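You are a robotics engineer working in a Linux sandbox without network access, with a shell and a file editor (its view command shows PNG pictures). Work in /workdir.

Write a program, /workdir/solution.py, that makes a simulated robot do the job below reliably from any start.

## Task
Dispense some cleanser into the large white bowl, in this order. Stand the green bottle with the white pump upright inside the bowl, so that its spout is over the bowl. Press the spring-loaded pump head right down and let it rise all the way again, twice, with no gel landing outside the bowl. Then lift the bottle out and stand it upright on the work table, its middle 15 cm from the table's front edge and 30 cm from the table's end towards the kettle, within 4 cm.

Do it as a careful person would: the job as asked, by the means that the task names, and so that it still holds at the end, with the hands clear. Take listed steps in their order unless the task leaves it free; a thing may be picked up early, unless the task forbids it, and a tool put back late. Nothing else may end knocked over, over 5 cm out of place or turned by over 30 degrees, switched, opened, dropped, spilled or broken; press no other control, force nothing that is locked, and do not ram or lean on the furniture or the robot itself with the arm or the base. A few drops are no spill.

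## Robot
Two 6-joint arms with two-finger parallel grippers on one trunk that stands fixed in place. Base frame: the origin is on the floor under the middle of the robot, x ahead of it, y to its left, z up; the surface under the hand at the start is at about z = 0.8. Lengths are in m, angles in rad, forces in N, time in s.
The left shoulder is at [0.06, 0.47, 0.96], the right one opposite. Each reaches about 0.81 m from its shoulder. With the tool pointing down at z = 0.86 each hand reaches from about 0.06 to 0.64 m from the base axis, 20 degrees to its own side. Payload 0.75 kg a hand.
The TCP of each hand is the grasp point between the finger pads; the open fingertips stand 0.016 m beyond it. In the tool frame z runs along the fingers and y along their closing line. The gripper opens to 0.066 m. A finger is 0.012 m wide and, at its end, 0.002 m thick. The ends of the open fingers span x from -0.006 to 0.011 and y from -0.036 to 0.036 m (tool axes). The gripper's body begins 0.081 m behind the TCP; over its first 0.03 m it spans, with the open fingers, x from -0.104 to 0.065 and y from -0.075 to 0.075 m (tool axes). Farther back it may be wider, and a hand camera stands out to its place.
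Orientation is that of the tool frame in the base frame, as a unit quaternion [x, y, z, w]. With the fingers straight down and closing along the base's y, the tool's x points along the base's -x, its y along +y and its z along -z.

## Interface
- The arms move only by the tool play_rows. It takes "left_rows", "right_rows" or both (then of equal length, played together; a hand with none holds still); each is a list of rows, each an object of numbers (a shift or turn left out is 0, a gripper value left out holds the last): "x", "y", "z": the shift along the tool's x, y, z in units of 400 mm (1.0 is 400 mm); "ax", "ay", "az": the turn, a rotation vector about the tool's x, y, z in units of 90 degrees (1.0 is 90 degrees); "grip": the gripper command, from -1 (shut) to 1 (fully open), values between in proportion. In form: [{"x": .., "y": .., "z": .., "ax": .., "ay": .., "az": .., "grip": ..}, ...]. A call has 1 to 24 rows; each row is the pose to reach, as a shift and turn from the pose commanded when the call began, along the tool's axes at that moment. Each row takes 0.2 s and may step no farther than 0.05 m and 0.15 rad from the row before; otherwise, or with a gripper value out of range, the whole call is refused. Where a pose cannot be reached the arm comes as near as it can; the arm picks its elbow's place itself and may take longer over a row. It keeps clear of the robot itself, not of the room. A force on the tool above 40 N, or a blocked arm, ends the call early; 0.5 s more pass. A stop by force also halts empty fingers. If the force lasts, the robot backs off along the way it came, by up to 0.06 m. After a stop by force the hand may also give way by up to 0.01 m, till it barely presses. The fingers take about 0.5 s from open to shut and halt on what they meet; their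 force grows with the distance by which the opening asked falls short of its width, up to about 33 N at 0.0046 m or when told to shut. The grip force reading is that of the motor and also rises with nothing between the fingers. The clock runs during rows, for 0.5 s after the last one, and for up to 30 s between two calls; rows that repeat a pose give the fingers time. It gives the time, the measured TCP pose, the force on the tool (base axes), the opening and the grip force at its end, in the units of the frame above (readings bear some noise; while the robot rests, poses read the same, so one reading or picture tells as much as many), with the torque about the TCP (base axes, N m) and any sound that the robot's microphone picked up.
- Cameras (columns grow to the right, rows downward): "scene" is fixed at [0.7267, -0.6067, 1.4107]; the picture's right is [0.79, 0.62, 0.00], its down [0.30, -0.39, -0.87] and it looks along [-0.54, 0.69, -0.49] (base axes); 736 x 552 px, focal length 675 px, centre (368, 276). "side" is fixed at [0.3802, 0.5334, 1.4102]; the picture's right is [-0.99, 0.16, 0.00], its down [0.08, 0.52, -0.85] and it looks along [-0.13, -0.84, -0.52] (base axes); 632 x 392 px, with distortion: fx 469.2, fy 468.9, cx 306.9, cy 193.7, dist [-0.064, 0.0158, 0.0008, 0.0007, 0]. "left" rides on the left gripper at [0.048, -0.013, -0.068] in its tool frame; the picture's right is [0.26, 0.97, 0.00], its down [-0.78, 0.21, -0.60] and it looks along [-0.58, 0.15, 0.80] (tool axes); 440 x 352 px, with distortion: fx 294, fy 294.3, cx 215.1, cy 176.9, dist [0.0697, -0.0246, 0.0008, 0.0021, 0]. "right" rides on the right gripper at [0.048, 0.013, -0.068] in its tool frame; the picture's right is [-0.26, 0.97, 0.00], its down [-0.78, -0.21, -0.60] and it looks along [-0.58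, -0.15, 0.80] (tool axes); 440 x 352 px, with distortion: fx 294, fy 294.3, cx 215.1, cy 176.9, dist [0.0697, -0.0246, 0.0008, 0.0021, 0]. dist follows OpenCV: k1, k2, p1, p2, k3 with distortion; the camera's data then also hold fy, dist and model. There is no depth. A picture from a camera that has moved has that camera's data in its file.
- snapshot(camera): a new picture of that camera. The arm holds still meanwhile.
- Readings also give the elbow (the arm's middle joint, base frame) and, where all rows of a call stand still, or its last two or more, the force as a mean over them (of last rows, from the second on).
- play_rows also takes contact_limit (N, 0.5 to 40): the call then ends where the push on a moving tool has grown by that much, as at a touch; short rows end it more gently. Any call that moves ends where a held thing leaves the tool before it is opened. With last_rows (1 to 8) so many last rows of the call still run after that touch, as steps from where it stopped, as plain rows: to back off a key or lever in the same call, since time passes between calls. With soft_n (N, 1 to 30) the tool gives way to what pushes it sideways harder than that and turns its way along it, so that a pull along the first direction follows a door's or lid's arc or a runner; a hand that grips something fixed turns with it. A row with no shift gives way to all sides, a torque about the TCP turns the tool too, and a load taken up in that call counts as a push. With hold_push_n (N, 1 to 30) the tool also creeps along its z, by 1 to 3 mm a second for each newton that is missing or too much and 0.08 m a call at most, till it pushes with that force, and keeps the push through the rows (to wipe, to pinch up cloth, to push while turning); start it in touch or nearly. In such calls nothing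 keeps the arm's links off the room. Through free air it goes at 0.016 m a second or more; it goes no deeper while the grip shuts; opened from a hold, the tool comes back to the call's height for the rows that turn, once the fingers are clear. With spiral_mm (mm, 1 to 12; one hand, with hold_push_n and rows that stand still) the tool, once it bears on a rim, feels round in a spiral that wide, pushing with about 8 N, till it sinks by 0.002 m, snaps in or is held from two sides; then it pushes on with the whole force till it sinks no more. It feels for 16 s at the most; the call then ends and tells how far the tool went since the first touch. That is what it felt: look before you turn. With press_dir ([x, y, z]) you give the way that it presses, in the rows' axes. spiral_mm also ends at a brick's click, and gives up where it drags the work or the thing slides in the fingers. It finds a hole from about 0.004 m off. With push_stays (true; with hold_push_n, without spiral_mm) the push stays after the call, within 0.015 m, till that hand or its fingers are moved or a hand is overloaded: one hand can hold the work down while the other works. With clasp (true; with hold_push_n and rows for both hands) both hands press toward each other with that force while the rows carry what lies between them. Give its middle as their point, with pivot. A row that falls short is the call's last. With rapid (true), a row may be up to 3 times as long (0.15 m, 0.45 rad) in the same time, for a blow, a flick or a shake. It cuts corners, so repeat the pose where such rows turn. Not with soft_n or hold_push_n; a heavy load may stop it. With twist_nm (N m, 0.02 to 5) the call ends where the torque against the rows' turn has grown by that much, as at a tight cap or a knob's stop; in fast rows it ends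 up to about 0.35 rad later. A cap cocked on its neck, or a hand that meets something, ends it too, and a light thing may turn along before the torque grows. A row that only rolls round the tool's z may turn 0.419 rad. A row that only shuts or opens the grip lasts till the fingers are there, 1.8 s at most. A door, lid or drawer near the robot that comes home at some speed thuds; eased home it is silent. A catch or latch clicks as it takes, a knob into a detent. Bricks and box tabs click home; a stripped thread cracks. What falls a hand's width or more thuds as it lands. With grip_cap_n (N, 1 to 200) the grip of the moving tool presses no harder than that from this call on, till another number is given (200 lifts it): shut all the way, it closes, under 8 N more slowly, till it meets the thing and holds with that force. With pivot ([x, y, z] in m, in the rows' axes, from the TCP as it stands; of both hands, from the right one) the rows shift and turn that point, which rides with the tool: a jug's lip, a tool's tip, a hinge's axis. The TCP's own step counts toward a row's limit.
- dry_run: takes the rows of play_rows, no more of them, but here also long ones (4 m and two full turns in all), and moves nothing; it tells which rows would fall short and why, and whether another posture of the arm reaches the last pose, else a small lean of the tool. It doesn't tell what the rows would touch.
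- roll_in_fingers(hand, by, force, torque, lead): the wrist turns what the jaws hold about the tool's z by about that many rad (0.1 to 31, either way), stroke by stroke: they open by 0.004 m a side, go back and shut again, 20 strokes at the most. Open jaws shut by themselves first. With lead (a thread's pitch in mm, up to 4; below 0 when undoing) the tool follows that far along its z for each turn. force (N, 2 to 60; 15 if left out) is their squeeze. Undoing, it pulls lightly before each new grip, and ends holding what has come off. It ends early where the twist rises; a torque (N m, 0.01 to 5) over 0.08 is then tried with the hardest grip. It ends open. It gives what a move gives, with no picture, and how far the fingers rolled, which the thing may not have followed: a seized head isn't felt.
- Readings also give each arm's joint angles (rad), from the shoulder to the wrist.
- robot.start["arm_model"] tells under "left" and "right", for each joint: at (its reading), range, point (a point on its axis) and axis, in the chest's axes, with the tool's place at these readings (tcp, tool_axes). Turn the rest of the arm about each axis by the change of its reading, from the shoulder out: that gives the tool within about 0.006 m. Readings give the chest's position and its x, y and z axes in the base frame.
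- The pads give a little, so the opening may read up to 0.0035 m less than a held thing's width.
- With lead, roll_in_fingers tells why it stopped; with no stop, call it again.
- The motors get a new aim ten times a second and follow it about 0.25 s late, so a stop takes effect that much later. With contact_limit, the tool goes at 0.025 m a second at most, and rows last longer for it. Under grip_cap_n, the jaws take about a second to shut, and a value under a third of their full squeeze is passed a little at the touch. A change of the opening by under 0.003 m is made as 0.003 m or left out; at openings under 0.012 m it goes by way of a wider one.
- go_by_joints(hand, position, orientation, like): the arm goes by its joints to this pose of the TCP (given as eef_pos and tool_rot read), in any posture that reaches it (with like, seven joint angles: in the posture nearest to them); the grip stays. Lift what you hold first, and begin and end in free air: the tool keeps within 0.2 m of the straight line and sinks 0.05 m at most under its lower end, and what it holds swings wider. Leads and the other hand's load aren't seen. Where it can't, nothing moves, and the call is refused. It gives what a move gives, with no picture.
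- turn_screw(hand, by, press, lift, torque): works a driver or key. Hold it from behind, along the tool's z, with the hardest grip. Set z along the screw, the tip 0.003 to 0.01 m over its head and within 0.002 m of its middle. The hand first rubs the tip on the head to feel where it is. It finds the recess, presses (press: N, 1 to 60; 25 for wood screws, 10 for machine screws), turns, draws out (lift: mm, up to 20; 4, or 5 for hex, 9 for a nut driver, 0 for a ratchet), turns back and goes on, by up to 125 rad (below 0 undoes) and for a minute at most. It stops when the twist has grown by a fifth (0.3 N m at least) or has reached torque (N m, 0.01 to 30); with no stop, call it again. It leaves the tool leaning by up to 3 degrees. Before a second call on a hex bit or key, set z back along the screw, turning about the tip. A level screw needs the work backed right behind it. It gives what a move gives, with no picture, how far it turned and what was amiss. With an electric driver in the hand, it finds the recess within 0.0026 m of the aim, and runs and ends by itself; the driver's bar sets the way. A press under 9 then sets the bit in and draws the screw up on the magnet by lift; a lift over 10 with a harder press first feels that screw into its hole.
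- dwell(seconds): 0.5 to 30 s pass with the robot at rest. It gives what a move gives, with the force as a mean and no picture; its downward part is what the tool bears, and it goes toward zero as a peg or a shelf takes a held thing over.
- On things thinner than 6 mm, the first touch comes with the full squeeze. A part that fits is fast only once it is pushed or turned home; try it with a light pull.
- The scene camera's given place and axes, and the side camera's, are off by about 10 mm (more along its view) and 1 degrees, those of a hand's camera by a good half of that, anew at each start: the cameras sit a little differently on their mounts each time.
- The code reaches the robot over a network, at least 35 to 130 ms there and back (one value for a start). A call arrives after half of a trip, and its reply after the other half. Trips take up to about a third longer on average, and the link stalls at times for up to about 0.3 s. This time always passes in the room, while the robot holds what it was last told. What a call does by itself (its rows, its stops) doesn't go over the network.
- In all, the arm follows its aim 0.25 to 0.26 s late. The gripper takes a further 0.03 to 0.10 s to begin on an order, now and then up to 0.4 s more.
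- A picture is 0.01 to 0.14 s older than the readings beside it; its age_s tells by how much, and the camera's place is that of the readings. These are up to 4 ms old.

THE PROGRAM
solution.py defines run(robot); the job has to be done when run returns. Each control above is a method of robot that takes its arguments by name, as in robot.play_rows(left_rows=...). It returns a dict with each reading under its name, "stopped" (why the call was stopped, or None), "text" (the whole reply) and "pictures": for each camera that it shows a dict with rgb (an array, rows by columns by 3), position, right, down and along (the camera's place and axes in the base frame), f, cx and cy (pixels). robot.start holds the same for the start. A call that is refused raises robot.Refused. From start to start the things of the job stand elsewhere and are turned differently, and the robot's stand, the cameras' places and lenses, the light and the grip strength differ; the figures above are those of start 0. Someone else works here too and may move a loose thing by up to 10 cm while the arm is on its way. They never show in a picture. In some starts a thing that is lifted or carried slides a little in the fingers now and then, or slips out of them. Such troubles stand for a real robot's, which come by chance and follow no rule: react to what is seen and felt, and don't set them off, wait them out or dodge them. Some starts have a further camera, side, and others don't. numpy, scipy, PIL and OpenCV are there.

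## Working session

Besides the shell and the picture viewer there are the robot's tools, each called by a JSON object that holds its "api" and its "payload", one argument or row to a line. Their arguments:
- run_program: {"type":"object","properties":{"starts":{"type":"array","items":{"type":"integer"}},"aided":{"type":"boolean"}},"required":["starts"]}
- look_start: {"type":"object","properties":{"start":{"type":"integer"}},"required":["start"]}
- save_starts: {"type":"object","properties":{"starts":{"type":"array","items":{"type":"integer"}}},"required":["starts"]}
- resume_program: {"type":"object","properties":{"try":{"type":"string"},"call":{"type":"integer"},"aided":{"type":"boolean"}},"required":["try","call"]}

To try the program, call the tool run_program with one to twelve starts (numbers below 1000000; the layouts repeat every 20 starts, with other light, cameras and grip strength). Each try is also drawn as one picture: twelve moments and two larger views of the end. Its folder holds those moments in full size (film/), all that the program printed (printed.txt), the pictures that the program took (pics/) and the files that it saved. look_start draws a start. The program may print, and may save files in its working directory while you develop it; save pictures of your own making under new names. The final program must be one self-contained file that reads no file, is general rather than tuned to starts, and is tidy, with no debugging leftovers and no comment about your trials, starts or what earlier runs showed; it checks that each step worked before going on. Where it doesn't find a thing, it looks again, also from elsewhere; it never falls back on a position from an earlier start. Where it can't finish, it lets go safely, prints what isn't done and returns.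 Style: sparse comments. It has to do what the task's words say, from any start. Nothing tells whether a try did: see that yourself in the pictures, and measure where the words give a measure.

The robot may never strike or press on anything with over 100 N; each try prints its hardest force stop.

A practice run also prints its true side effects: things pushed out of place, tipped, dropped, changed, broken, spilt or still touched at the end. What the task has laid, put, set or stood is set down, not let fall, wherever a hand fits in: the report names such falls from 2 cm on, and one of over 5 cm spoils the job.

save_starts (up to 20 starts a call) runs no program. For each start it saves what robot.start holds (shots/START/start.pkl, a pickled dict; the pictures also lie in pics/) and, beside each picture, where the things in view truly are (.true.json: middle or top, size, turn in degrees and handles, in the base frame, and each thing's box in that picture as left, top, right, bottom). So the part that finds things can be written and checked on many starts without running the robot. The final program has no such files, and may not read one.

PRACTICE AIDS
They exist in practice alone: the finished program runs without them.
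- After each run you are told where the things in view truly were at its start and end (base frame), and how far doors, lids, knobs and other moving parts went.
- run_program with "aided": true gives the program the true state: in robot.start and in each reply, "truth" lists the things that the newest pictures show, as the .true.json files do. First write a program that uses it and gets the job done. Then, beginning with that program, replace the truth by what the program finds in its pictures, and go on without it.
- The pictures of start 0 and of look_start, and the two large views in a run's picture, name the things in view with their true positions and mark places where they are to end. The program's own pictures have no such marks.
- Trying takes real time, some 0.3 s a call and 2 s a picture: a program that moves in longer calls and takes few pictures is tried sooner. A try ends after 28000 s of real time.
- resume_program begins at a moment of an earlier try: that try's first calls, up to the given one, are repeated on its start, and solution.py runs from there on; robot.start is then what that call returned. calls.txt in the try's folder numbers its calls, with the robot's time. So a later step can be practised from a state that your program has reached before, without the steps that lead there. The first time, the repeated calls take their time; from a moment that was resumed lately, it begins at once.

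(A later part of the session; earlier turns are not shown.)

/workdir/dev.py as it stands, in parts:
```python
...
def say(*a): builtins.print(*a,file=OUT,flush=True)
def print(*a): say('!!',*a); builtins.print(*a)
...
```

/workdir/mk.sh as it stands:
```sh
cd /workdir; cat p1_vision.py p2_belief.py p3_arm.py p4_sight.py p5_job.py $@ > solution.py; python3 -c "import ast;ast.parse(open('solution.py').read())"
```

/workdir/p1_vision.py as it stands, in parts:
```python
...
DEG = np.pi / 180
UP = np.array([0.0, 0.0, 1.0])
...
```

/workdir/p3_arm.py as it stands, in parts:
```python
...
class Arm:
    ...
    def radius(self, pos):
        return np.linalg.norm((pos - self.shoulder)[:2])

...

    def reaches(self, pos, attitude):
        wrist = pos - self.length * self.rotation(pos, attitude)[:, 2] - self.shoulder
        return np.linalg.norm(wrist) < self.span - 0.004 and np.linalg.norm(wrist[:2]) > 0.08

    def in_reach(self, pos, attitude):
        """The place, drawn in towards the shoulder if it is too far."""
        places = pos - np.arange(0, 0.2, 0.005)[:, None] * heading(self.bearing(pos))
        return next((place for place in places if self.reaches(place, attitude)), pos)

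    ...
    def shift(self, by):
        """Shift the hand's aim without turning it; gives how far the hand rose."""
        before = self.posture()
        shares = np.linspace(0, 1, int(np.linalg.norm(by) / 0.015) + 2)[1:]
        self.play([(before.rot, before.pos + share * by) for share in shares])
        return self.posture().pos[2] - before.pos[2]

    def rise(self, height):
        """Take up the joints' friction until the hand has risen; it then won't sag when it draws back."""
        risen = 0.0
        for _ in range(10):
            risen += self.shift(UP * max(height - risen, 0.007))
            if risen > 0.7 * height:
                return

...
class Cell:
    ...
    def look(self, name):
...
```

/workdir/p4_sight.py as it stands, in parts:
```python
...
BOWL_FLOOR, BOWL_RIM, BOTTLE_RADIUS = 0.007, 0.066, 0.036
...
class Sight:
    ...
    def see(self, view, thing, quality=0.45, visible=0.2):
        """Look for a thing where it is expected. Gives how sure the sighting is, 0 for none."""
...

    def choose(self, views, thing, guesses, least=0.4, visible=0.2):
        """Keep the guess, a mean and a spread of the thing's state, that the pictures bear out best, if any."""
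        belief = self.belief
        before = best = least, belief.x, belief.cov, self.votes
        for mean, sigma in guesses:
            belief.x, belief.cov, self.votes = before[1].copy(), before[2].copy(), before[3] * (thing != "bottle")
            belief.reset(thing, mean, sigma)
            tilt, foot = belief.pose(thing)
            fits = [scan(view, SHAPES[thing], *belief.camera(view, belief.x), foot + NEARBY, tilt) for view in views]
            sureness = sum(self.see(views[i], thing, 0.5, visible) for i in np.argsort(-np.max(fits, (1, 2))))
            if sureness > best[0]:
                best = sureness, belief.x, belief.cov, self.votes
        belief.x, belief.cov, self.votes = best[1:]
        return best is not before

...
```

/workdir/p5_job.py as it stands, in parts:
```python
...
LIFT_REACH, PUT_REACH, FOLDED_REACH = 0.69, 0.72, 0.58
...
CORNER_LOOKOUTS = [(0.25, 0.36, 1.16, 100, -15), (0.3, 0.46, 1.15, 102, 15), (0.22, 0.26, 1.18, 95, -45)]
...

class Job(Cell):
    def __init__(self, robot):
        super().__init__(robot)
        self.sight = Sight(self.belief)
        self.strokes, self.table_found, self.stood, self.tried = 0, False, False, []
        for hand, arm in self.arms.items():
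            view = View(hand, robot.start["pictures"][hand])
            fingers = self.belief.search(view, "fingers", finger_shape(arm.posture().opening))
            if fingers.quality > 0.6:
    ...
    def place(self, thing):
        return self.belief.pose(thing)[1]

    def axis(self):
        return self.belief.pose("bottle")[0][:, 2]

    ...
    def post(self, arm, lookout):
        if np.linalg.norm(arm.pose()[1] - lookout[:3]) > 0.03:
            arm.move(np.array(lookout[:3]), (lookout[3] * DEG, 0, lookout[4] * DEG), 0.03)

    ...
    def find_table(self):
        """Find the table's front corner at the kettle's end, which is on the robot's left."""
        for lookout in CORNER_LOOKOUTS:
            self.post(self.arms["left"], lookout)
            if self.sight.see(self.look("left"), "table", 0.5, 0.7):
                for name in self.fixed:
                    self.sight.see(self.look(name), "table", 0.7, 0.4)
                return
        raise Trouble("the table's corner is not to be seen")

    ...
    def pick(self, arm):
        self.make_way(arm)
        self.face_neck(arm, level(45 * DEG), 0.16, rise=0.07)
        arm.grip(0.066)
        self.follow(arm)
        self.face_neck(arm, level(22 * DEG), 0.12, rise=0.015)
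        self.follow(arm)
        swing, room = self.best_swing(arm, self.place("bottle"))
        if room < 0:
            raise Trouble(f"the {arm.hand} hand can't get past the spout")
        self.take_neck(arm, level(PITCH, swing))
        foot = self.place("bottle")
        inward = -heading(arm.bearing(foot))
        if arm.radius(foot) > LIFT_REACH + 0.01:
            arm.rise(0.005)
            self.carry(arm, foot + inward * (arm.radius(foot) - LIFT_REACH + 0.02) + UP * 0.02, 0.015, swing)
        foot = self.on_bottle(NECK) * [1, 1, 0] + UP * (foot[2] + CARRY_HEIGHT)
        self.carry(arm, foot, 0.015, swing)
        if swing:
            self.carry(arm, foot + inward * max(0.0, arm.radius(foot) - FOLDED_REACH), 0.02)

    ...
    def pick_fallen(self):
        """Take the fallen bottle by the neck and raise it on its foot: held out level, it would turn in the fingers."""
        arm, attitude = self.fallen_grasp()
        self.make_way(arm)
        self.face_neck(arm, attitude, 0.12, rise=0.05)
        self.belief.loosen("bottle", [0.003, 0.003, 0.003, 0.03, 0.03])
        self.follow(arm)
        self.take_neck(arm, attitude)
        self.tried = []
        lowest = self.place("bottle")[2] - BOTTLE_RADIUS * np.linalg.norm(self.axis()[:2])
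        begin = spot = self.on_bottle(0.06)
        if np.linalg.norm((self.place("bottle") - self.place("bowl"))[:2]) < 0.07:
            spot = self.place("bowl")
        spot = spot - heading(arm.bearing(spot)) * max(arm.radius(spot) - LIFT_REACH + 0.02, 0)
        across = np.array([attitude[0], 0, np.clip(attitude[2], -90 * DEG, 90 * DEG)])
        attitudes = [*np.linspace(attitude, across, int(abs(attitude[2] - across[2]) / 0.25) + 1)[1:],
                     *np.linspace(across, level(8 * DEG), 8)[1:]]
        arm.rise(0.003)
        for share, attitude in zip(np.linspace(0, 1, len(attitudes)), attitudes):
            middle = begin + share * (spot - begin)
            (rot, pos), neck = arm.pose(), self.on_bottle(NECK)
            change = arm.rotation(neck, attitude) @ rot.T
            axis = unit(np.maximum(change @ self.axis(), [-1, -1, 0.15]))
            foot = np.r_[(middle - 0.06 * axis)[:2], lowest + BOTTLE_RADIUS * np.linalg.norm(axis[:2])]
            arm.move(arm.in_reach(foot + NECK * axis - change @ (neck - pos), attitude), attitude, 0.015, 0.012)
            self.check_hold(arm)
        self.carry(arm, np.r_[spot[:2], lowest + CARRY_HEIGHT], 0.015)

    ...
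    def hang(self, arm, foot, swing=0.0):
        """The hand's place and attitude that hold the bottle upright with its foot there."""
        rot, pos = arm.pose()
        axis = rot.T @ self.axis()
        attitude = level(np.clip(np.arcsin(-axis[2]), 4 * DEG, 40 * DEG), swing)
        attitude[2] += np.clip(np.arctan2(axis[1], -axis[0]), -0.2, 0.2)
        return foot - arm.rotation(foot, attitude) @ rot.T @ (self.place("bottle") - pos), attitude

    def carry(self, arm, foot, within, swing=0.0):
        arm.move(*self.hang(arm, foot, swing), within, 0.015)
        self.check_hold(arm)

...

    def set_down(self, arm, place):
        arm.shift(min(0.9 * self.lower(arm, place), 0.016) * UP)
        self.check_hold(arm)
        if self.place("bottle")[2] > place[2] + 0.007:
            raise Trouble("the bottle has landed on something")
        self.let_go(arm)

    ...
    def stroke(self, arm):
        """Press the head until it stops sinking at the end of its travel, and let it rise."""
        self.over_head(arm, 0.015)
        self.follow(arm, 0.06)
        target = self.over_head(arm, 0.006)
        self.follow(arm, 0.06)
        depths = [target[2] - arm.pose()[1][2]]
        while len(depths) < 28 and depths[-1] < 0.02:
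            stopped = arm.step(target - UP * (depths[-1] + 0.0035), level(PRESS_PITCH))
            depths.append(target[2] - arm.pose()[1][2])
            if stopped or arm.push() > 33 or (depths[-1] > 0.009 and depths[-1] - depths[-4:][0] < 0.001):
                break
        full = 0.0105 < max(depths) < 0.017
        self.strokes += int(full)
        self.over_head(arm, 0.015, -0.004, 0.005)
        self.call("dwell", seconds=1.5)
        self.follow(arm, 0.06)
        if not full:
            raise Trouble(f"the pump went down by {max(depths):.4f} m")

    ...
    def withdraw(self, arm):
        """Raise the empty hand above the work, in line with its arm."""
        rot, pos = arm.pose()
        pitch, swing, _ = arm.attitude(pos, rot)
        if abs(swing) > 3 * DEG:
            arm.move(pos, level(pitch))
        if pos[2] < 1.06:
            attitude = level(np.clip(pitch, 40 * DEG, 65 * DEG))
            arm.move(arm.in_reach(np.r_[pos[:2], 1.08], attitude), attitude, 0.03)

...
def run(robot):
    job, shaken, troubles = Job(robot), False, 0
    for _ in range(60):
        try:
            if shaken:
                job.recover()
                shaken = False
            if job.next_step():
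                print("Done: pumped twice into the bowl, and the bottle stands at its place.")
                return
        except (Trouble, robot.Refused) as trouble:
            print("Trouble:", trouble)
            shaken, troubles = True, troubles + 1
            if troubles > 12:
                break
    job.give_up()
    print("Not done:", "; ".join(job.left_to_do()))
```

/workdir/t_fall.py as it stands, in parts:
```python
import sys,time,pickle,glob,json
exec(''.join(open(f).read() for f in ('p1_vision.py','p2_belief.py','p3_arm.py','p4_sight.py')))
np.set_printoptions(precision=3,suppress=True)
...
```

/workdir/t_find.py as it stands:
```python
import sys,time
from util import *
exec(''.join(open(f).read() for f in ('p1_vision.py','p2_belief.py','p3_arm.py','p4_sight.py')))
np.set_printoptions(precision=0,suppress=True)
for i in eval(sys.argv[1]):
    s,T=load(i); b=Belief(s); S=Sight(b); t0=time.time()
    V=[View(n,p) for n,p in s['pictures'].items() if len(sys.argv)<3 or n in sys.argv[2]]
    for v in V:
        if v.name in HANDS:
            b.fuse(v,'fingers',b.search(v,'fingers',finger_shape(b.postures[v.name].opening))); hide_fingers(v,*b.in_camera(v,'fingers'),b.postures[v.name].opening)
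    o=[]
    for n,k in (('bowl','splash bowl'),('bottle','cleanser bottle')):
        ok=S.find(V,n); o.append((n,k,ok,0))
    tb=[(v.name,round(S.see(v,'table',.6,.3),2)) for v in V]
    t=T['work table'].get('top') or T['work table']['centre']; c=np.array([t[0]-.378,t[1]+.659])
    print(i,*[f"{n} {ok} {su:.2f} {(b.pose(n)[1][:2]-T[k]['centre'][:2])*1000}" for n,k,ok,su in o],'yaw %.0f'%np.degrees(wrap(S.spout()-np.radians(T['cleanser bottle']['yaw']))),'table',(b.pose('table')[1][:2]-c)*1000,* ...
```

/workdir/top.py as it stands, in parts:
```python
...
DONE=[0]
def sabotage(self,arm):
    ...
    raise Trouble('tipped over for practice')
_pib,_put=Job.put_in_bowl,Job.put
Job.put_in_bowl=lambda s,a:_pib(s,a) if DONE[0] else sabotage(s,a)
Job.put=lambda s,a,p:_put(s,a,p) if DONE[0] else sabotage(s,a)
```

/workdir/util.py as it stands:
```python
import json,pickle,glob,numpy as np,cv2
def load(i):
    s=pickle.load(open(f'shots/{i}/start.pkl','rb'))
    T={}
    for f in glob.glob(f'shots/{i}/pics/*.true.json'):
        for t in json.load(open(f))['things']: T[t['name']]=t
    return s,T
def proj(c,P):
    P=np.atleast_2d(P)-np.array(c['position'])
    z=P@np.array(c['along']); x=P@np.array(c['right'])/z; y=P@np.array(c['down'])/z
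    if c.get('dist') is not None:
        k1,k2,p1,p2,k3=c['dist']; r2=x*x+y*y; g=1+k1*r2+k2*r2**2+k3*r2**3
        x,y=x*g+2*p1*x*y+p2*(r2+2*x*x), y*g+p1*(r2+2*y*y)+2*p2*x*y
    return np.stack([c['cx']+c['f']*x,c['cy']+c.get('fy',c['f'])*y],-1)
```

```bash
cd /workdir && sed -i 's/full = 0.0105 < max(depths) < 0.017/full = 0.0105 < max(depths) < 0.019/; s/except (Trouble, robot.Refused) as trouble/except (Trouble, ValueError, robot.Refused) as trouble/' p5_job.py && (OMP_NUM_THREADS=1 python3 t_find.py "range(10)" > a.txt & OMP_NUM_THREADS=1 python3 t_find.py "range(10,20)" > b.txt; wait; cat a.txt b.txt | sed 's/ 0.00//g' | cut -c1-120)
```

```text
0 bowl True [-6.  1.] bottle True [-6.  0.] yaw -3 table [-5.  0.] scene:0.7 left:0.41 21s
1 bowl True [ 1. -6.] bottle True [-1. -6.] yaw -5 table [ -2. -10.] scene:0.7 side:0.35 17s
2 bowl True [-8. -5.] bottle True [-8. -6.] yaw 2 table [ -8. -10.] scene:0.68 left:0.46 side:0.69 14s
3 bowl True [16.  5.] bottle True [14.  3.] yaw -1 table [12.  3.] left:0.41 side:0.7 10s
4 bowl True [-2.  9.] bottle True [-3.  8.] yaw -1 table [-89. 118.] scene:0.37 16s
5 bowl True [-2.  9.] bottle True [-0.  5.] yaw 0 table [  2. -92.] scene:0.33 10s
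6 bowl True [-1.  2.] bottle True [1. 1.] yaw 0 table [ 3. -3.] scene:0.28 side:0.7 13s
7 bowl True [7. 5.] bottle True [8. 4.] yaw -1 table [6. 2.] scene:0.23 left:0.59 side:0.7 14s
8 bowl True [7. 1.] bottle True [6. 1.] yaw 0 table [ 1. -1.] scene:0.68 left:0.55 side:0.24 13s
9 bowl True [-16.   4.] bottle True [-16.   4.] yaw 3 table [-16.   1.] scene:0.7 left:0.56 side:0.29 10s
10 bowl True [ 8. -4.] bottle True [ 7. -5.] yaw 0 table [ 9. -3.] scene:0.7 left:0.44 side:0.41 21s
11 bowl True [14.  0.] bottle True [15. -1.] yaw 3 table [-103.  -66.] scene:0.26 left:0.32 12s
12 bowl True [2. 3.] bottle True [2. 1.] yaw -1 table [2. 0.] scene:0.27 left:0.52 side:0.7 17s
13 bowl True [-0. 12.] bottle True [ 1. 12.] yaw 0 table [-78. 135.] scene:0.66 22s
14 bowl True [-1. -4.] bottle True [-1. -4.] yaw -1 table [-2. -8.] scene:0.66 left:0.6 21s
15 bowl True [6. 2.] bottle True [ 4. -1.] yaw 2 table [-120. -109.] scene:0.37 side:0.31 14s
16 bowl True [ 8. -7.] bottle True [ 9. -8.] yaw -2 table [10. -8.] scene:0.7 left:0.45 side:0.22 15s
17 bowl True [1. 3.] bottle True [0. 2.] yaw -1 table [-25.  18.] scene:0.65 side:0.41 21s
18 bowl True [-5.  8.] bottle True [-4.  7.] yaw 0 table [-43.  40.] scene:0.29 15s
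19 bowl True [-1. -4.] bottle True [ 1. -6.] yaw -3 table [ 0. -8.] scene:0.7 left:0.52 side:0.15 20s
```

```bash
cd /workdir && for f in runs/01[3-59]_*/dev.txt runs/02*/dev.txt; do grep ' table q' $f | awk '{printf "%s%s:%s/%s ", ($1=="MISS"?"!":""),substr($3,1,2),substr($5,2),substr($6,2)}'; echo -n "| "; done | fold -w 4000
```

```text
le:0.83/0.86 !sc:0.93/0.27 si:1.00/1.00 | le:1.00/1.00 sc:0.98/0.81 !si:0.38/1.00 | le:0.90/1.00 sc:1.00/1.00 si:0.91/0.43 | le:0.86/0.86 sc:1.00/1.00 !si:0.96/0.26 | le:0.95/1.00 sc:0.89/0.48 si:1.00/1.00 | le:0.98/0.96 !sc:1.00/0.29 si:1.00/1.00 | le:0.98/1.00 sc:0.83/1.00 !si:0.91/0.24 | le:0.89/0.76 sc:1.00/1.00 si:0.72/0.41 | le:0.95/0.90 !sc:0.50/0.10 si:1.00/1.00 | le:0.94/1.00 !sc:0.95/0.20 si:1.00/1.00 | le:0.93/1.00 sc:0.99/0.87 si:0.98/0.56 | le:0.91/1.00 sc:0.98/1.00 !si:0.82/0.18 | le:0.89/0.86 !sc:0.89/0.27 si:1.00/1.00 | le:0.80/1.00 sc:1.00/1.00 si:0.95/0.42 | le:0.85/0.86 sc:1.00/1.00 !si:0.96/0.26 | le:0.90/0.91 !sc:0.50/0.10 si:1.00/1.00 | le:0.90/1.00 !sc:0.95/0.20 si:1.00/1.00 | le:0.80/0.97 sc:1.00/1.00 si:0.93/0.43 | le:0.88/0.86 sc:1.00/1.00 !si:1.00/0.25 | le:0.96/1.00 sc:0.86/0.49 si:1.00/1.00 | le:0.96/1.00 sc:0.81/1.00 !si:0.91/0.24 | le:0.92/0.76 sc:1.00/1.00 si:0.75/0.41 | le:0.93/1.00 sc:0.98/1.00 !si:0.82/0.19 | le:0.99/0.99 sc:1.00/1.00 !si:0.00/0.00 | le:0.89/1.00 sc:1.00/1.00 si:0.93/0.65 | le:0.96/1.00 sc:0.82/1.00 !si:0.00/0.00 | le:0.97/1.00 sc:0.98/1.00 si:1.00/1.00 | le:0.91/1.00 !sc:0.65/0.59 si:0.89/1.00 | le:0.87/0.86 !sc:0.88/0.24 si:1.00/1.00 | le:0.99/0.99 sc:1.00/1.00 !si:0.00/0.00 | le:0.84/1.00 sc:1.00/1.00 si:0.93/0.65 | le:0.94/1.00 sc:0.82/1.00 !si:0.00/0.00 | le:0.96/1.00 sc:1.00/1.00 !si:0.67/0.30 | le:0.97/1.00 sc:0.98/1.00 si:1.00/1.00 | le:0.88/0.86 !sc:0.93/0.27 si:1.00/1.00 |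 le:1.00/0.99 sc:1.00/1.00 !si:0.00/0.00 | le:0.90/1.00 sc:0.81/1.00 !si:0.00/0.00 | le:0.97/0.97 !sc:1.00/0.29 si:1.00/1.00 | le:0.93/0.98 !sc:0.59/0.43 | le:0.96/1.00 sc:1.00/1.00 | le:0.94/1.00 sc:0.99/1.00 | le:0.85/0.85 sc:1.00/1.00 | le:0.94/0.92 !sc:0.45/0.10 | le:0.95/1.00 !sc:0.64/0.61 | 
```

```bash
cd /workdir && python3 - <<'E'
s=open('p5_job.py').read()
s=s.replace('''        for lookout in CORNER_LOOKOUTS:
            self.post(self.arms["left"], lookout)
            if self.sight.see(self.look("left"), "table", 0.5, 0.7):''','''        for quality, lookout in product((0.72, 0.55), CORNER_LOOKOUTS):
            self.post(self.arms["left"], lookout)
            if self.sight.see(self.look("left"), "table", quality, 0.7):''')
open('p5_job.py','w').write(s)
s=open('p4_sight.py').read()
s=s.replace("least=0.4, visible=0.2):","least=0.4):").replace("thing, 0.5, visible) for i","thing, 0.5) for i")
open('p4_sight.py','w').write(s)
s=open('top.py').read()
a=s.index('_pib,_put')
open('mix.py','w').write(s[:a]+'''
_pib,_put=Job.put_in_bowl,Job.put
def first(s,a):
    if s.place('table')[0]>0.31:
        DONE[0]=1; s.strokes=2; say('FAR'); _put(s,a,np.array([0.635,0.02,s.place('table')[2]]))
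    else: sabotage(s,a)
Job.put_in_bowl=lambda s,a:_pib(s,a) if DONE[0] else first(s,a)
Job.put=lambda s,a,p:_put(s,a,p) if DONE[0] else first(s,a)
''')
E
sh mk.sh dev.py mix.py
```

```text
(no output)
```

{"api": "run_program", "payload": {
  "starts": [26,25,13,32,36],
  "aided": true
}}

```text
start 26: the program ran to its end; ended at 651 s after 471 calls; force stops 2, the hardest at 40 N; side effects: cleanser is still touched; cleanser pump is still touched; picture: runs/023_start26/film.png
truly, at the start (base frame, m): cleanser bottle middle [0.598, 0.061, 0.871], turned -27.0 degrees; splash bowl middle [0.446, -0.195, 0.833], turned 159.0 degrees; cleanser pump middle [0.606, 0.057, 0.975], slid to -0.0 (shut 0.0, open 0.013); work table top [0.708, -0.219, 0.8], turned -180.0 degrees
truly, at the end (base frame, m): cleanser bottle middle [0.371, -0.116, 1.041], turned -70.0 degrees; splash bowl middle [0.434, -0.213, 0.833], turned 160.0 degrees; cleanser pump middle [0.367, -0.06, 1.129], slid to -0.0 (shut 0.0, open 0.013); work table top [0.708, -0.219, 0.8], turned -180.0 degrees; timer dial middle [0.655, -0.115, 0.837], turned to 0.0 degrees (shut 0.0, open 180.0); wind-up timer middle [0.655, -0.115, 0.814], turned -90.0 degrees
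truly, parts that move: cleanser pump slides from 0 (shut) to 13 (open) mm: -0 at the start, -0 to -0 on the way, -0 at the end; work table brush drawer slides from 0 (shut) to 328 (open) mm: 0 at the start, 0 to 0 on the way, 0 at the end; timer dial turns from 0 (shut) to 180 (open) degrees: 0 at the start, 0 to 0 on the way, 0 at the end; work table mask drawer slides from 0 (shut) to 328 (open) mm: -0 at the start, -0 to -0 on the way, -0 at the end; mist pump slides from 0 (shut) to 6 (open) mm: -0 at the start, -0 to -0 on the way, -0 at the end
Trouble: the left hand was stopped
Trouble: the left hand was stopped
Trouble: the left hand was stopped
Trouble: the left hand was stopped
Trouble: the left hand was stopped
Trouble: the bottle has landed on something
Trouble: the bottle has landed on something
Trouble: the bottle has landed on something
Trouble: the bottle has landed on something
Trouble: the bottle has landed on something
Trouble: the bottle has landed on something
Trouble: the bottle has landed on something
Trouble: the bottle has landed on something
Not done: standing the bottle at its place on the table

start 25: the program ran to its end; ended at 477 s after 116 calls; force stops 0; side effects: cleanser tipped; picture: runs/023_start25/film.png
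truly, at the start (base frame, m): cleanser bottle middle [0.572, 0.056, 0.871], turned -45.0 degrees; splash bowl middle [0.473, -0.25, 0.833], turned 110.0 degrees; cleanser pump middle [0.578, 0.05, 0.975], slid to -0.0 (shut 0.0, open 0.013); work table top [0.708, -0.219, 0.8], turned 180.0 degrees
truly, at the end (base frame, m): cleanser bottle middle [0.797, -0.011, 0.835], turned -147.0 degrees; splash bowl middle [0.473, -0.25, 0.833], turned 110.0 degrees; cleanser pump middle [0.851, -0.101, 0.842], slid to -0.0 (shut 0.0, open 0.013); work table top [0.708, -0.219, 0.8], turned 180.0 degrees
truly, parts that move: cleanser pump slides from 0 (shut) to 13 (open) mm: -0 at the start, -0 to -0 on the way, -0 at the end; work table brush drawer slides from 0 (shut) to 328 (open) mm: 0 at the start, 0 to 0 on the way, 0 at the end; timer dial turns from 0 (shut) to 180 (open) degrees: 0 at the start, 0 to 0 on the way, 0 at the end; work table mask drawer slides from 0 (shut) to 328 (open) mm: -0 at the start, -0 to -0 on the way, -0 at the end
Trouble: the left hand was stopped
Trouble: the fallen bottle is out of reach
Trouble: the fallen bottle is out of reach
Trouble: the fallen bottle is out of reach
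Trouble: the fallen bottle is out of reach
Trouble: the fallen bottle is out of reach
Trouble: the fallen bottle is out of reach
Trouble: the fallen bottle is out of reach
Trouble: the fallen bottle is out of reach
Trouble: the fallen bottle is out of reach
Trouble: the fallen bottle is out of reach
Trouble: the fallen bottle is out of reach
Trouble: the fallen bottle is out of reach
Not done: standing the bottle at its place on the table

start 13: the program ran to its end; ended at 220 s after 130 calls; force stops 0; side effects: none; picture: runs/023_start13/film.png
truly, at the start (base frame, m): cleanser bottle middle [0.498, 0.044, 0.871], turned 84.0 degrees; splash bowl middle [0.384, -0.155, 0.833], turned 56.0 degrees; cleanser pump middle [0.499, 0.052, 0.975], slid to -0.0 (shut 0.0, open 0.013); work table top [0.658, -0.219, 0.8], turned 180.0 degrees
truly, at the end (base frame, m): cleanser bottle middle [0.43, 0.138, 0.871], turned 113.0 degrees; splash bowl middle [0.384, -0.155, 0.833], turned 56.0 degrees; cleanser pump middle [0.426, 0.146, 0.975], slid to -0.0 (shut 0.0, open 0.013); work table top [0.658, -0.219, 0.8], turned 180.0 degrees
truly, parts that move: cleanser pump slides from 0 (shut) to 13 (open) mm: -0 at the start, -0 to -0 on the way, -0 at the end; work table brush drawer slides from 0 (shut) to 328 (open) mm: 0 at the start, 0 to 0 on the way, 0 at the end; timer dial turns from 0 (shut) to 180 (open) degrees: 0 at the start, 0 to 0 on the way, 0 at the end; work table mask drawer slides from 0 (shut) to 328 (open) mm: -0 at the start, -0 to -0 on the way, -0 at the end; mirror light button slides from 0 (shut) to 2 (open) mm: -0 at the start, -0 to -0 on the way, -0 at the end
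Trouble: tipped over for practice
Done: pumped twice into the bowl, and the bottle stands at its place.

start 32: the program ran to its end; ended at 167 s after 110 calls; force stops 0; side effects: none; picture: runs/023_start32/film.png
truly, at the start (base frame, m): cleanser bottle middle [0.533, -0.002, 0.871], turned 49.0 degrees; splash bowl middle [0.44, -0.184, 0.833], turned -81.0 degrees; cleanser pump middle [0.539, 0.004, 0.975], slid to -0.0 (shut 0.0, open 0.013); work table top [0.658, -0.269, 0.8], turned -180.0 degrees; timer dial middle [0.605, -0.165, 0.837], turned to 0.0 degrees (shut 0.0, open 180.0); wind-up timer middle [0.605, -0.165, 0.814], turned -90.0 degrees
truly, at the end (base frame, m): cleanser bottle middle [0.423, 0.089, 0.871], turned 54.0 degrees; splash bowl middle [0.44, -0.184, 0.833], turned -81.0 degrees; cleanser pump middle [0.428, 0.096, 0.975], slid to -0.0 (shut 0.0, open 0.013); work table top [0.658, -0.269, 0.8], turned -180.0 degrees
truly, parts that move: cleanser pump slides from 0 (shut) to 13 (open) mm: -0 at the start, -0 to -0 on the way, -0 at the end; timer dial turns from 0 (shut) to 180 (open) degrees: 0 at the start, 0 to 0 on the way, 0 at the end; work table mask drawer slides from 0 (shut) to 328 (open) mm: -0 at the start, -0 to -0 on the way, -0 at the end; work table brush drawer slides from 0 (shut) to 328 (open) mm: 0 at the start, 0 to 0 on the way, 0 at the end
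Trouble: tipped over for practice
Done: pumped twice into the bowl, and the bottle stands at its place.

start 36: the program ran to its end; ended at 259 s after 152 calls; force stops 0; side effects: none; picture: runs/023_start36/film.png
truly, at the start (base frame, m): cleanser bottle middle [0.534, 0.057, 0.871], turned -97.0 degrees; splash bowl middle [0.396, -0.239, 0.833], turned -109.0 degrees; cleanser pump middle [0.533, 0.048, 0.975], slid to -0.0 (shut 0.0, open 0.013); work table top [0.658, -0.219, 0.8], turned 180.0 degrees
truly, at the end (base frame, m): cleanser bottle middle [0.433, 0.141, 0.871], turned -73.0 degrees; splash bowl middle [0.396, -0.239, 0.833], turned -109.0 degrees; cleanser pump middle [0.435, 0.133, 0.975], slid to -0.0 (shut 0.0, open 0.013); work table top [0.658, -0.219, 0.8], turned 180.0 degrees
truly, parts that move: cleanser pump slides from 0 (shut) to 13 (open) mm: -0 at the start, -0 to -0 on the way, -0 at the end; work table brush drawer slides from 0 (shut) to 328 (open) mm: 0 at the start, 0 to 0 on the way, 0 at the end; timer dial turns from 0 (shut) to 180 (open) degrees: 0 at the start, 0 to 0 on the way, 0 at the end; work table mask drawer slides from 0 (shut) to 328 (open) mm: -0 at the start, -0 to -0 on the way, -0 at the end
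Trouble: tipped over for practice
Trouble: the left hand was stopped
Trouble: the bottle is not where it was
Done: pumped twice into the bowl, and the bottle stands at its place.
```

```bash
cd /workdir && grep -n '!!\|== \|FAR' runs/023_start26/dev.txt | tr '\n' ' ' | sed 's/Trouble: the//g; s/== //g' | cut -c1-900; echo; grep -B4 -A0 'was stopped' runs/023_start26/dev.txt | sed -E 's/ +/ /g' | cut -c1-190; echo; grep -B14 -A8 'was stopped' runs/023_start25/dev.txt | sed -E 's/ +/ /g'| cut -c1-190
```

```text
1:survey 6:find_table 11:pick 18:take_neck 33:!!  left hand was stopped 34:recover 35:withdraw 37:withdraw 40:survey 45:pick 52:take_neck 68:FAR 69:put 76:set_down 87:let_go 91:back_out 99:withdraw 101:pick 108:take_neck 132:!!  left hand was stopped 133:recover 135:put 137:!!  left hand was stopped 138:recover 139:withdraw 141:withdraw 144:survey 146:!!  left hand was stopped 147:recover 148:withdraw 150:withdraw 153:survey 158:pick 165:take_neck 192:put 196:!!  left hand was stopped 197:recover 198:withdraw 200:withdraw 203:survey 209:pick_fallen 213:take_neck 249:put 255:set_down 272:!!  bottle has landed on something 273:recover 276:put 282:set_down 301:!!  bottle has landed on something 302:recover 305:put 311:set_down 330:!!  bottle has landed on something 331:recover 334:put 340:set_down 359:!!  bottle has landed on something 360:recover 363:put 369:set_down 387:!!  bottle has lan

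 see [14] left bottle q0.84 v0.45 mis0 [605.8 65.9 802.3] [0. 0.] spout 333
#29 55 l d0 [604.6 66.5 945.1] [13. -1. -1.] q [ 0. -0.3] F [-11. 10. 2.] 0.0304 [0.598, 0.061, 0.871] 0 -0.0
 see [15] left bottle q0.79 v0.39 mis0 [605.4 66.3 802.5] [ 0.2 -0.1] inhand [2.9 0.1 2.1] [ -0.9 -12.4]
#31 59 l d100 [ 608.7 68.7 1015.3] [15. -0. -1.] q [ 0.1 -0.1] F [-2. 2. -1.] 0.0 stopped in row 8 (left hand): the held thing left the tool; th [0.607, 0.055, 0.871] 0 -0.0
!! Trouble: the left hand was stopped
--
#120 186 l d7 [633.1 18.7 947. ] [17. -0. -0.] q [ 0.1 -0.1] F [ 1. -1. -16.] 0.0294 [0.625, 0.019, 0.871] 1 -0.0
#121 186 l d7 [633.7 18.9 947.5] [18. 0. -0.] q [ 0.1 -0. ] F [ 4. -3. -18.] 0.0294 [0.626, 0.02, 0.872] 1 -0.0
#122 187 l d7 [633.6 18.6 947.6] [18. 0. -1.] q [ 0.1 -0. ] F [ 11. -8. -20.] 0.0294 [0.626, 0.021, 0.872] 1 -0.0
#123 188 l d62 [631.5 20.7 947.6] [18. 0. -0.] q [ 0.1 -0. ] F [-23. 12. -1.] 0.0294 stopped in row 3 (left hand): the force on the tool passed its [0.625, 0.022, 0.871] 0 -0.0
!! Trouble: the left hand was stopped
== recover
#124 190 l d107 [ 638.3 24.9 1027.7] [20. 1. -0.] q [-0. 0.2] F [-2. 3. -9.] 0.0141 [0.618, 0.025, 0.871] 0 -0.0
== put
#126 194 l d194 [ 638.5 24.4 1033.1] [19. 1. -0.] q [-0. 0.2] F [11. -7. 4.] 0.0 stopped in row 1 (left hand): the held thing left the tool; th [0.618, 0.025, 0.871] 0 -0.0
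!! Trouble: the left hand was stopped
--
#128 196 l d56 [ 622.3 53.8 1086.6] [39. 3. -2.] q [0. 1.] F [-26. 18. -12.] 0.0 [0.618, 0.025, 0.871] 0 -0.0
#129 198 l d0 [ 622.4 54.1 1086.7] [40. 3. -2.] q [0. 1.1] F [-18. 13. -6.] 0.0659 [0.618, 0.025, 0.871] 0 -0.0
== survey
#130 199 l d414 [ 608.9 60.9 1066.9] [44. 3. -3.] q [0. 1.] F [-26. 19. -10.] 0.0659 stopped in row 4 (left hand): the force on the tool passed its [0.618, 0.025, 0.871] 0 -0.0
!! Trouble: the left hand was stopped
--
== put
#173 266 l d130 [ 489.2 140.1 1056.5] [17. -0. -2.] q [ 0. -0.1] F [ 18. -12. -5.] 0.0282 [0.471, 0.13, 0.977] 3 -0.0
 see [54] left bottle q0.80 v0.38 mis17 [485.6 138.4 908.5] [-0.3 2.3] inhand [ 9.3 0.2 -2.5] [ -0. -18.7]
#176 271 l d66 [ 487.8 137.3 1019.4] [15. -1. -1.] q [ 0. -0.3] F [1. 1. 1.] 0.0 stopped in row 6 (left hand): the held thing left the tool; th [0.462, -0.036, 0.836] 90 -0.0 heard:thud
!! Trouble: the left hand was stopped

 see [13] left bottle q0.86 v0.55 mis0 [573.1 57.1 800.3] [ 0. -0.] spout 315
#25 57 l d21 [573.2 56.4 943. ] [13. -1. 0.] q [-0. -0.4] F [-15. 10. 3.] 0.0481 [0.572, 0.056, 0.871] 0 -0.0
 see [14] left bottle q0.91 v0.50 mis0 [573.1 57.1 800.5] [ 0. -0.] spout 315
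#27 59 l d0 [573.9 56.5 943. ] [13. -1. -0.] q [-0. -0.4] F [-12. 10. 3.] 0.0291 [0.572, 0.056, 0.871] 0 -0.0
 see [15] left bottle q0.91 v0.43 mis0 [572.3 57.6 800.5] [ 0.2 -0.1] inhand [3.6 0.2 0.2] [ -0.1 -13. ]
#29 62 l d100 [ 576.3 56.5 1000.7] [17. 0. 0.] q [ 0. -0.2] F [ -1. -0. -15.] 0.0289 [0.573, 0.058, 0.928] 1 -0.0
#30 64 l d42 [ 572.7 57. 1042.8] [13. -0. -0.] q [-0. -0.2] F [ 3. -3. -12.] 0.0289 [0.573, 0.055, 0.97] 3 -0.0
 see [16] left bottle q0.92 v0.43 mis7 [573.8 54.9 900.2] [-1. 1.2] inhand [3.8 0.3 0.1] [ 0. -14.7]
FAR
== put
#32 66 l d74 [ 632.7 20.7 1079.5] [12. -0. -0.] q [0.1 0.1] F [-25. 15. -9.] 0.0291 [0.635, 0.017, 1.007] 4 -0.0
#34 70 l d37 [ 637. 19.8 1051.4] [14. 0. 0.] q [-0. 0.1] F [ 2. -3. 2.] 0.0289 [0.637, 0.019, 0.979] 2 -0.0
 see [17] left bottle q0.90 v0.43 mis1 [638.2 18.8 908.3] [-1.1 0.8] inhand [3.9 0.3 0.1] [ -0. -15.2]
#36 73 l d68 [ 637.1 18.6 1007. ] [14. 0. -0.] q [ 0. -0.] F [-3. 3. -0.] 0.0 stopped in row 5 (left hand): the held thing left the tool; th [0.797, -0.012, 0.835] 90 -0.0 heard:thud
!! Trouble: the left hand was stopped
== recover
== withdraw
#38 76 r d0 [ 249.3 -365.1 1160.4] [100. -2. 13.] q [0. 2.1] F [-2. -0. -3.] 0.0659 [0.797, -0.011, 0.835] 90 -0.0
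== withdraw
#39 78 l d81 [ 610.8 44.2 1088.7] [39. 1. -1.] q [-0. 1.] F [-25. 20. -12.] 0.0 [0.797, -0.011, 0.835] 90 -0.0
#41 81 l d0 [ 611.5 42.5 1082. ] [40. 1. -0.] q [-0. 1.] F [ 14. -11. 9.] 0.0655 [0.797, -0.011, 0.835] 90 -0.0
== survey
#42 85 l d409 [ 243.5 198.3 1148.4] [ 85. 2. -16.] q [-0. 1.8] F [ 10. -12. 8.] 0.0655 [0.797, -0.011, 0.835] 90 -0.0
```

View /workdir/runs/023_start26/film.png

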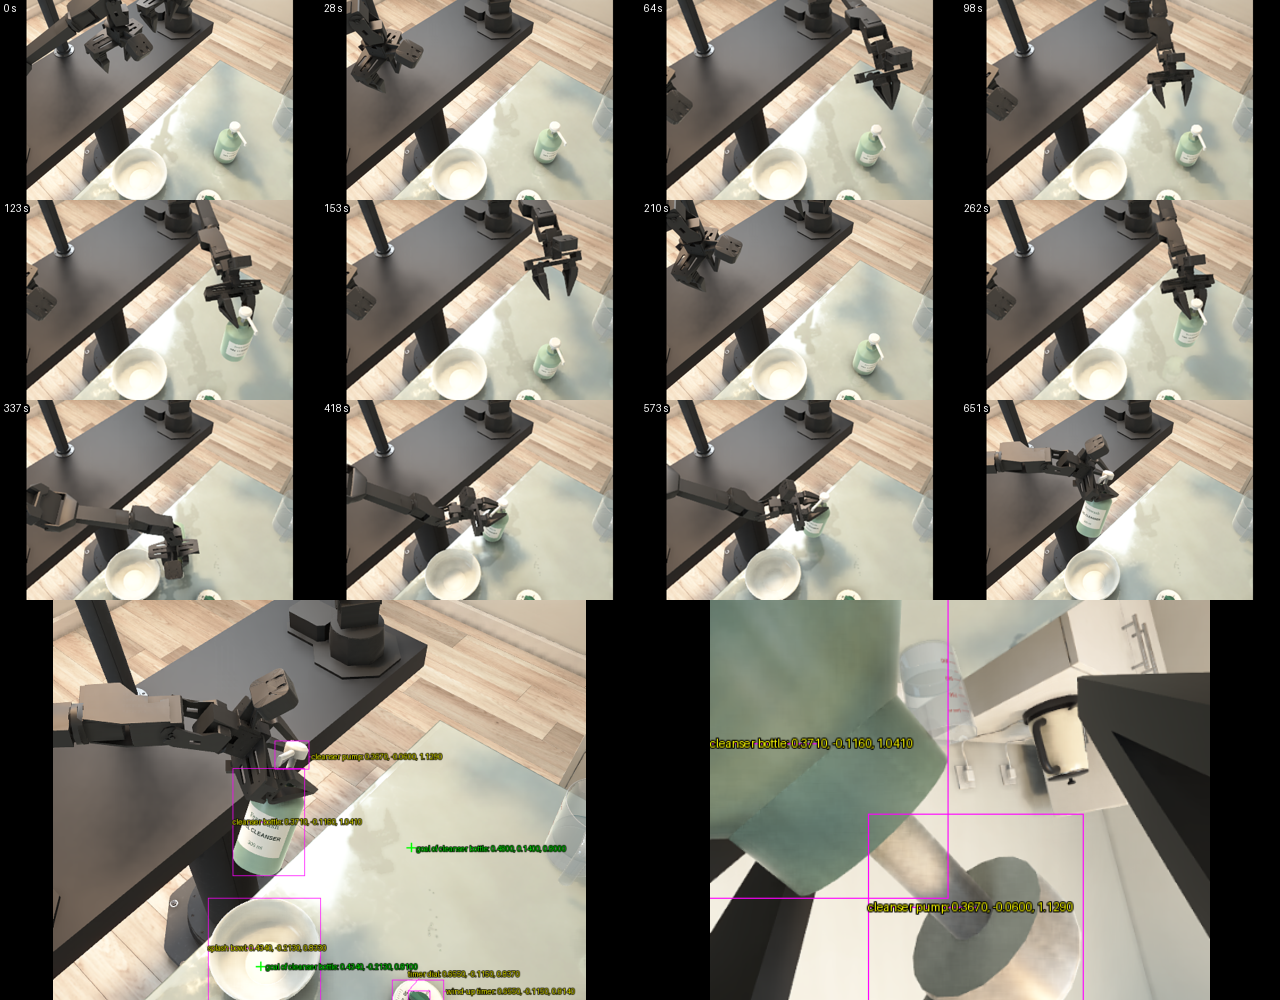

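```bash
cd /workdir && sed -n '209,272p' runs/023_start26/dev.txt | grep -vE 'see.*spout' | sed -E 's/ +/ /g; s/q \[[^]]*\] //' | cut -c1-140 | awk 'NR%1==0' | sed -n '1,3p;9,48p'; python3 - <<'E'
import re,glob,numpy as np
for f in sorted(glob.glob('runs/0[012]*_*/dev.txt')):
    for m in re.finditer(r'#(\d+) \d+ (.) d(?:9[5-9]|10[0-9]) \[(.*?)\] \[(.*?)\].*F \[(.*?)\] (\S+) (stopped)?',open(f).read()):
        p=np.array(m[3].split(),float); r=np.hypot(p[0]-60,p[1]-(470 if m[2]=='l' else -470))
        if r>685 and float(m[6])<0.04: print(f[5:-8],m[1],round(r),p[2],m[4],m[5],m[6],m[7])
E
```

```text
== pick_fallen
#187 318 l d157 [ 252.8 365.7 1160.5] [101. 5. -13.] F [11. -8. 9.] 0.0659 [0.462, -0.037, 0.836] 90 -0.0
#188 322 r d311 [ 502.7 -106.2 1002.2] [77. -8. 85.] F [-19. -19. -9.] 0.0659 [0.462, -0.037, 0.836] 90 -0.0
#196 331 r d31 [511.5 -90.9 859.8] [78. -8. 85.] F [3. 2. 5.] 0.048 [0.462, -0.037, 0.836] 90 -0.0
#197 332 r d4 [511.7 -90. 858.4] [77. -8. 85.] F [2. 3. 8.] 0.0477 [0.462, -0.037, 0.836] 90 -0.0
#199 334 r d22 [513.1 -88. 838.9] [77. -8. 85.] F [4. 5. 7.] 0.0474 [0.462, -0.036, 0.836] 90 -0.0
#200 335 r d3 [513.4 -88.6 835.7] [78. -8. 85.] F [-1. 2. 7.] 0.0474 [0.462, -0.036, 0.836] 90 -0.0
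#202 337 r d0 [513.2 -89.3 834.2] [78. -8. 85.] F [-15. -14. 5.] 0.0285 [0.462, -0.037, 0.835] 90 -0.0
 see [64] right bottle q0.71 v0.36 mis0 [414.7 12.3 833.8] [ 40.1 -40.9] inhand [ 2.1 0.1 -0.2] [-0.2 8.8]
#204 339 r d7 [512.3 -90.5 833.9] [79. -8. 86.] F [-11. -10. 0.] 0.0285 [0.461, -0.038, 0.835] 90 -0.0
#205 340 r d7 [510.5 -92.9 834.4] [79. -8. 86.] F [-12. -11. -3.] 0.0285 [0.459, -0.04, 0.835] 90 -0.0
#206 341 r d7 [509.8 -94.2 835.3] [80. -8. 85.] F [-13. -12. -6.] 0.0285 [0.458, -0.041, 0.836] 90 -0.0
#207 341 r d7 [508.7 -95. 836.8] [80. -8. 85.] F [-9. -9. -8.] 0.0285 [0.457, -0.042, 0.837] 89 -0.0
#208 343 r d33 [525.1 -73.7 842.3] [69. 1. 72.] F [20. 19. -8.] 0.0285 [0.462, -0.035, 0.845] 91 -0.0
 see [65] right bottle q0.80 v0.36 mis5 [403.3 -0.7 846.3] [ 49.4 -29. ] inhand [ 2.7 0.2 -0.7] [-0.3 7.3]
#210 346 r d19 [535.6 -64. 854.5] [58. 1. 61.] F [20. 17. -8.] 0.0285 [0.468, -0.036, 0.845] 82 -0.0
 see [66] right bottle q0.75 v0.37 mis0 [404.9 -13.3 833.9] [ 53. -20.2] inhand [ 2.6 0.1 -0.7] [-0.3 7. ]
#212 348 r d31 [532. -49.2 880.5] [48. 1. 48.] F [19. 16. -8.] 0.0285 [0.465, -0.034, 0.856] 71 -0.0
 see [67] right bottle q0.77 v0.36 mis0 [402.6 -23.4 831.7] [ 52.8 -10. ] inhand [ 2.4 0.1 -0.3] [-0.3 6.9]
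#214 351 r d30 [524.7 -36.9 906.3] [38. 1. 36.] F [16. 15. -8.] 0.0285 [0.464, -0.032, 0.867] 57 -0.0
 see [68] right bottle q0.70 v0.36 mis0 [408.3 -32.9 827.6] [47.6 -1.3] inhand [ 2.3 0.2 -0.1] [-0.4 6.5]
#216 354 r d27 [511.5 -26.5 929.7] [28. -1. 24.] F [16. 14. -8.] 0.0285 [0.466, -0.032, 0.875] 42 -0.0
 see [69] right bottle q0.74 v0.36 mis0 [419.8 -37.4 824. ] [37.6 4.8] inhand [ 2.1 0.1 -0. ] [-0.4 6.5]
#219 358 r d23 [493.1 -20.9 943. ] [18. -1. 12.] F [13. 13. -6.] 0.0285 [0.462, -0.03, 0.878] 29 -0.0
 see [70] right bottle q0.71 v0.37 mis0 [432.2 -39.7 818.4] [25.4 8.3] inhand [2.1 0.1 0. ] [-0.5 6.8]
#221 361 r d23 [473.3 -18.6 956.8] [ 7. -1. -1.] F [ 6. 4. -1.] 0.0285 [0.464, -0.031, 0.886] 14 -0.0
 see [71] right bottle q0.70 v0.36 mis0 [452.5 -43.2 820.4] [ 8.9 10.5] inhand [1.9 0.1 0.2] [-0.4 6.9]
#223 364 r d79 [ 471.6 -12.2 1009.4] [ 7. -1. -1.] F [ 0. -1. -15.] 0.0285 [0.462, -0.023, 0.938] 14 -0.0
#224 366 r d27 [ 472. -9.3 1035.2] [ 4. -0. -1.] F [ -1. 2. -12.] 0.0285 [0.465, -0.018, 0.963] 11 -0.0
 see [72] right bottle q0.72 v0.37 mis0 [457.1 -27.5 897.8] [6.9 8.1] inhand [1.8 0. 0.4] [-0.3 6.9]
== put
#226 368 r d55 [ 431.5 23.5 1045.4] [ 3. -1. -1.] F [ 9. 10. -12.] 0.0285 [0.426, 0.014, 0.973] 10 -0.0
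 see [73] right bottle q0.70 v0.37 mis0 [419.6 6.1 907.5] [5.8 7.9] inhand [ 1.7 -0. 0.5] [-0.3 6.8]
#228 371 r d66 [ 427.2 21.2 1007.8] [ 2. -1. -1.] F [1. 3. 3.] 0.0285 [0.423, 0.013, 0.935] 9 -0.0
#229 372 r d27 [428.1 22.5 978.5] [ 4. -1. -0.] F [1. 0. 3.] 0.0285 [0.421, 0.013, 0.907] 11 -0.0
 see [74] right bottle q0.70 v0.37 mis0 [412.8 4.5 840.9] [6.7 8.3] inhand [ 1.8 -0. 0.4] [-0.4 6.8]
== set_down
#231 374 r d16 [428.3 21.9 964.4] [ 4. -1. -1.] F [2. 2. 4.] 0.0285 [0.422, 0.012, 0.893] 11 -0.0
#232 376 r d10 [427.2 22.6 954.1] [ 4. -0. -1.] F [-1. -0. 3.] 0.0285 [0.421, 0.013, 0.882] 11 -0.0
 see [75] right bottle q0.71 v0.37 mis0 [412.9 3.7 816.5] [6.3 8.6] inhand [1.8 0. 0.3] [-0.4 6.8]
#234 377 r d6 [428.2 21.8 948.4] [ 4. -1. -0.] F [1. 2. 2.] 0.0285 [0.421, 0.012, 0.877] 11 -0.0
#235 378 r d4 [428.4 21.7 948.1] [ 4. -1. -1.] F [-4. -6. 6.] 0.0285 [0.422, 0.012, 0.876] 11 -0.0
#236 379 r d4 [429.1 22.6 947.9] [ 3. -1. -1.] F [ -6. -12. 8.] 0.0285 [0.423, 0.013, 0.876] 11 -0.0
010_start7 32 765 959.1 19. -0.  0.  16.  16. -20. 0.0278 None
011_start0 54 693 980.6 13. -0.  0. 2. 1. 3. 0.0276 None
011_start19 40 695 978.5 12.  0.  0. 3. 2. 2. 0.0252 None
011_start19 44 723 981.1 12. -0. -0. 0. 2. 2. 0.0252 None
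011_start2 38 694 980.8 13.  1.  0. -2. -5.  1. 0.0273 None
011_start20 36 694 981.6 12.  0.  1. 3. 1. 3. 0.028 None
011_start4 37 694 979.4 13.  0.  0. 1. 2. 2. 0.0276 None
011_start4 41 722 980.1 12.  0. -0. 2. 2. 2. 0.0276 None
013_start29 154 690 1004.4 16. -0. -0.  -2.   0. -15. 0.0279 None
022_start26 80 714 1036.6 30.  2. -2. -27.  20. -10. 0.0291 None
023_start26 61 692 999.2 17. -0. -1.  -1.   1. -16. 0.0304 None
023_start26 124 730 1027.7 20.  1. -0. -2.  3. -9. 0.0141 None
```

```bash
cd /workdir && sed -n '99,102p' runs/023_start26/dev.txt | cut -c1-60; tail -16 runs/023_start26/dev.txt | sed -E 's/ +/ /g; s/q \[[^]]*\] //' | cut -c1-130; python3 - <<'E'
s=open('p5_job.py').read()
s=s.replace('''            arm.rise(0.005)
            self.carry(arm, foot + inward * (arm.radius(foot) - LIFT_REACH + 0.02) + UP * 0.02, 0.015, swing)
''','''            arm.shift(UP * 0.02)  # too far to lift: ease its weight and slide it nearer
            self.carry(arm, foot + inward * (arm.radius(foot) - LIFT_REACH + 0.03) + UP * 0.015, 0.03, swing)
''')
s=s.replace('''    def set_down(self, arm, place):
''','''    def set_down(self, arm, place):
        place = place + UP * self.lopsided(self.axis())
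''')
s=s.replace("np.clip(np.arcsin(-axis[2]), 4 * DEG, 40 * DEG)","np.clip(np.arcsin(-axis[2]), 0, 40 * DEG)").replace("-axis[0]), -0.2, 0.2)","-axis[0]), -0.4, 0.4)")
s=s.replace("self.lopsided(","lopsided(").replace('BOTTLE_RADIUS * np.linalg.norm(self.axis()[:2])','lopsided(self.axis())').replace('BOTTLE_RADIUS * np.linalg.norm(axis[:2])','lopsided(axis)')
s=s.replace('''class Job(Cell):''','''def lopsided(axis):
    """How far a tilted bottle's edge lies below the middle of its foot."""
    return BOTTLE_RADIUS * np.linalg.norm(axis[:2])


class Job(Cell):''')
s=s.replace("arm.in_reach(np.r_[pos[:2], 1.08], attitude)","arm.in_reach(np.r_[pos[:2], 1.08], attitude, 0.06)")
open('p5_job.py','w').write(s)
s=open('p3_arm.py').read()
s=s.replace("def reaches(self, pos, attitude):","def reaches(self, pos, attitude, spare=0.004):").replace("self.span - 0.004","self.span - spare")
s=s.replace("def in_reach(self, pos, attitude):","def in_reach(self, pos, attitude, spare=0.004):").replace("if self.reaches(place, attitude)), pos)","if self.reaches(place, attitude, spare)), pos)")
open('p3_arm.py','w').write(s)
E
```

```text
== withdraw
#92 153 l d117 [ 577.6   93.5 1091.9] [38.  2. -1.] q [0.  0
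== pick
#94 157 l d105 [ 513.3  111.4 1005.4] [46.  2.  0.] q [0.  0
#459 635 r d7 [424.1 19.2 930.1] [11. -1. 0.] F [ 6. 11. -9.] 0.0573 [0.412, 0.002, 0.871] 0 -0.0
#460 636 r d7 [423.6 18.6 931.2] [12. -1. 0.] F [ 6. 12. -12.] 0.0573 [0.412, 0.002, 0.871] 0 -0.0
#461 637 r d7 [423.6 18.4 937.8] [11. -1. 0.] F [ 6. 10. -11.] 0.0573 [0.413, -0.006, 0.873] 4 -0.0
#462 639 r d85 [374.3 -47.9 942.1] [11. -1. 0.] F [ 8. 12. -10.] 0.0573 [0.374, -0.077, 0.875] 8 -0.0
== withdraw
#463 640 r d138 [ 365.2 -50.5 1014.6] [29. 0. 1.] F [ -2. 3. -13.] 0.0573 [0.357, -0.106, 0.956] 28 -0.0
#464 641 r d66 [ 364.8 -50.1 1015.3] [29. 0. 1.] F [ -2. 2. -12.] 0.0573 [0.355, -0.104, 0.957] 28 -0.0
#465 642 r d67 [ 364.5 -50.1 1016.5] [29. 0. 1.] F [ -3. 4. -12.] 0.0573 [0.361, -0.11, 0.959] 31 -0.0
#466 643 r d66 [ 364.5 -49.9 1017. ] [29. 0. 1.] F [ -2. 3. -12.] 0.0576 [0.368, -0.116, 0.959] 35 -0.0
#467 645 r d66 [ 370.9 -47.2 1086.7] [40. 0. -1.] F [ -2. -2. -13.] 0.0573 [0.372, -0.12, 1.038] 39 -0.0
#469 648 r d0 [ 371. -47. 1088.9] [40. 0. -1.] F [ -3. -3. -10.] 0.0659 [0.371, -0.116, 1.04] 37 -0.0
== withdraw
#470 650 l d0 [ 245.7 369.8 1163.1] [101. 6. 3.] F [-7. 3. -8.] 0.0659 [0.371, -0.116, 1.04] 37 -0.0
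#471 651 l d0 [ 246. 369.5 1162.9] [101. 6. 3.] F [-6. 4. -8.] 0.0659 [0.371, -0.116, 1.041] 37 -0.0
!! Not done: standing the bottle at its place on the table
maxrss MB 211 cpu 164
```

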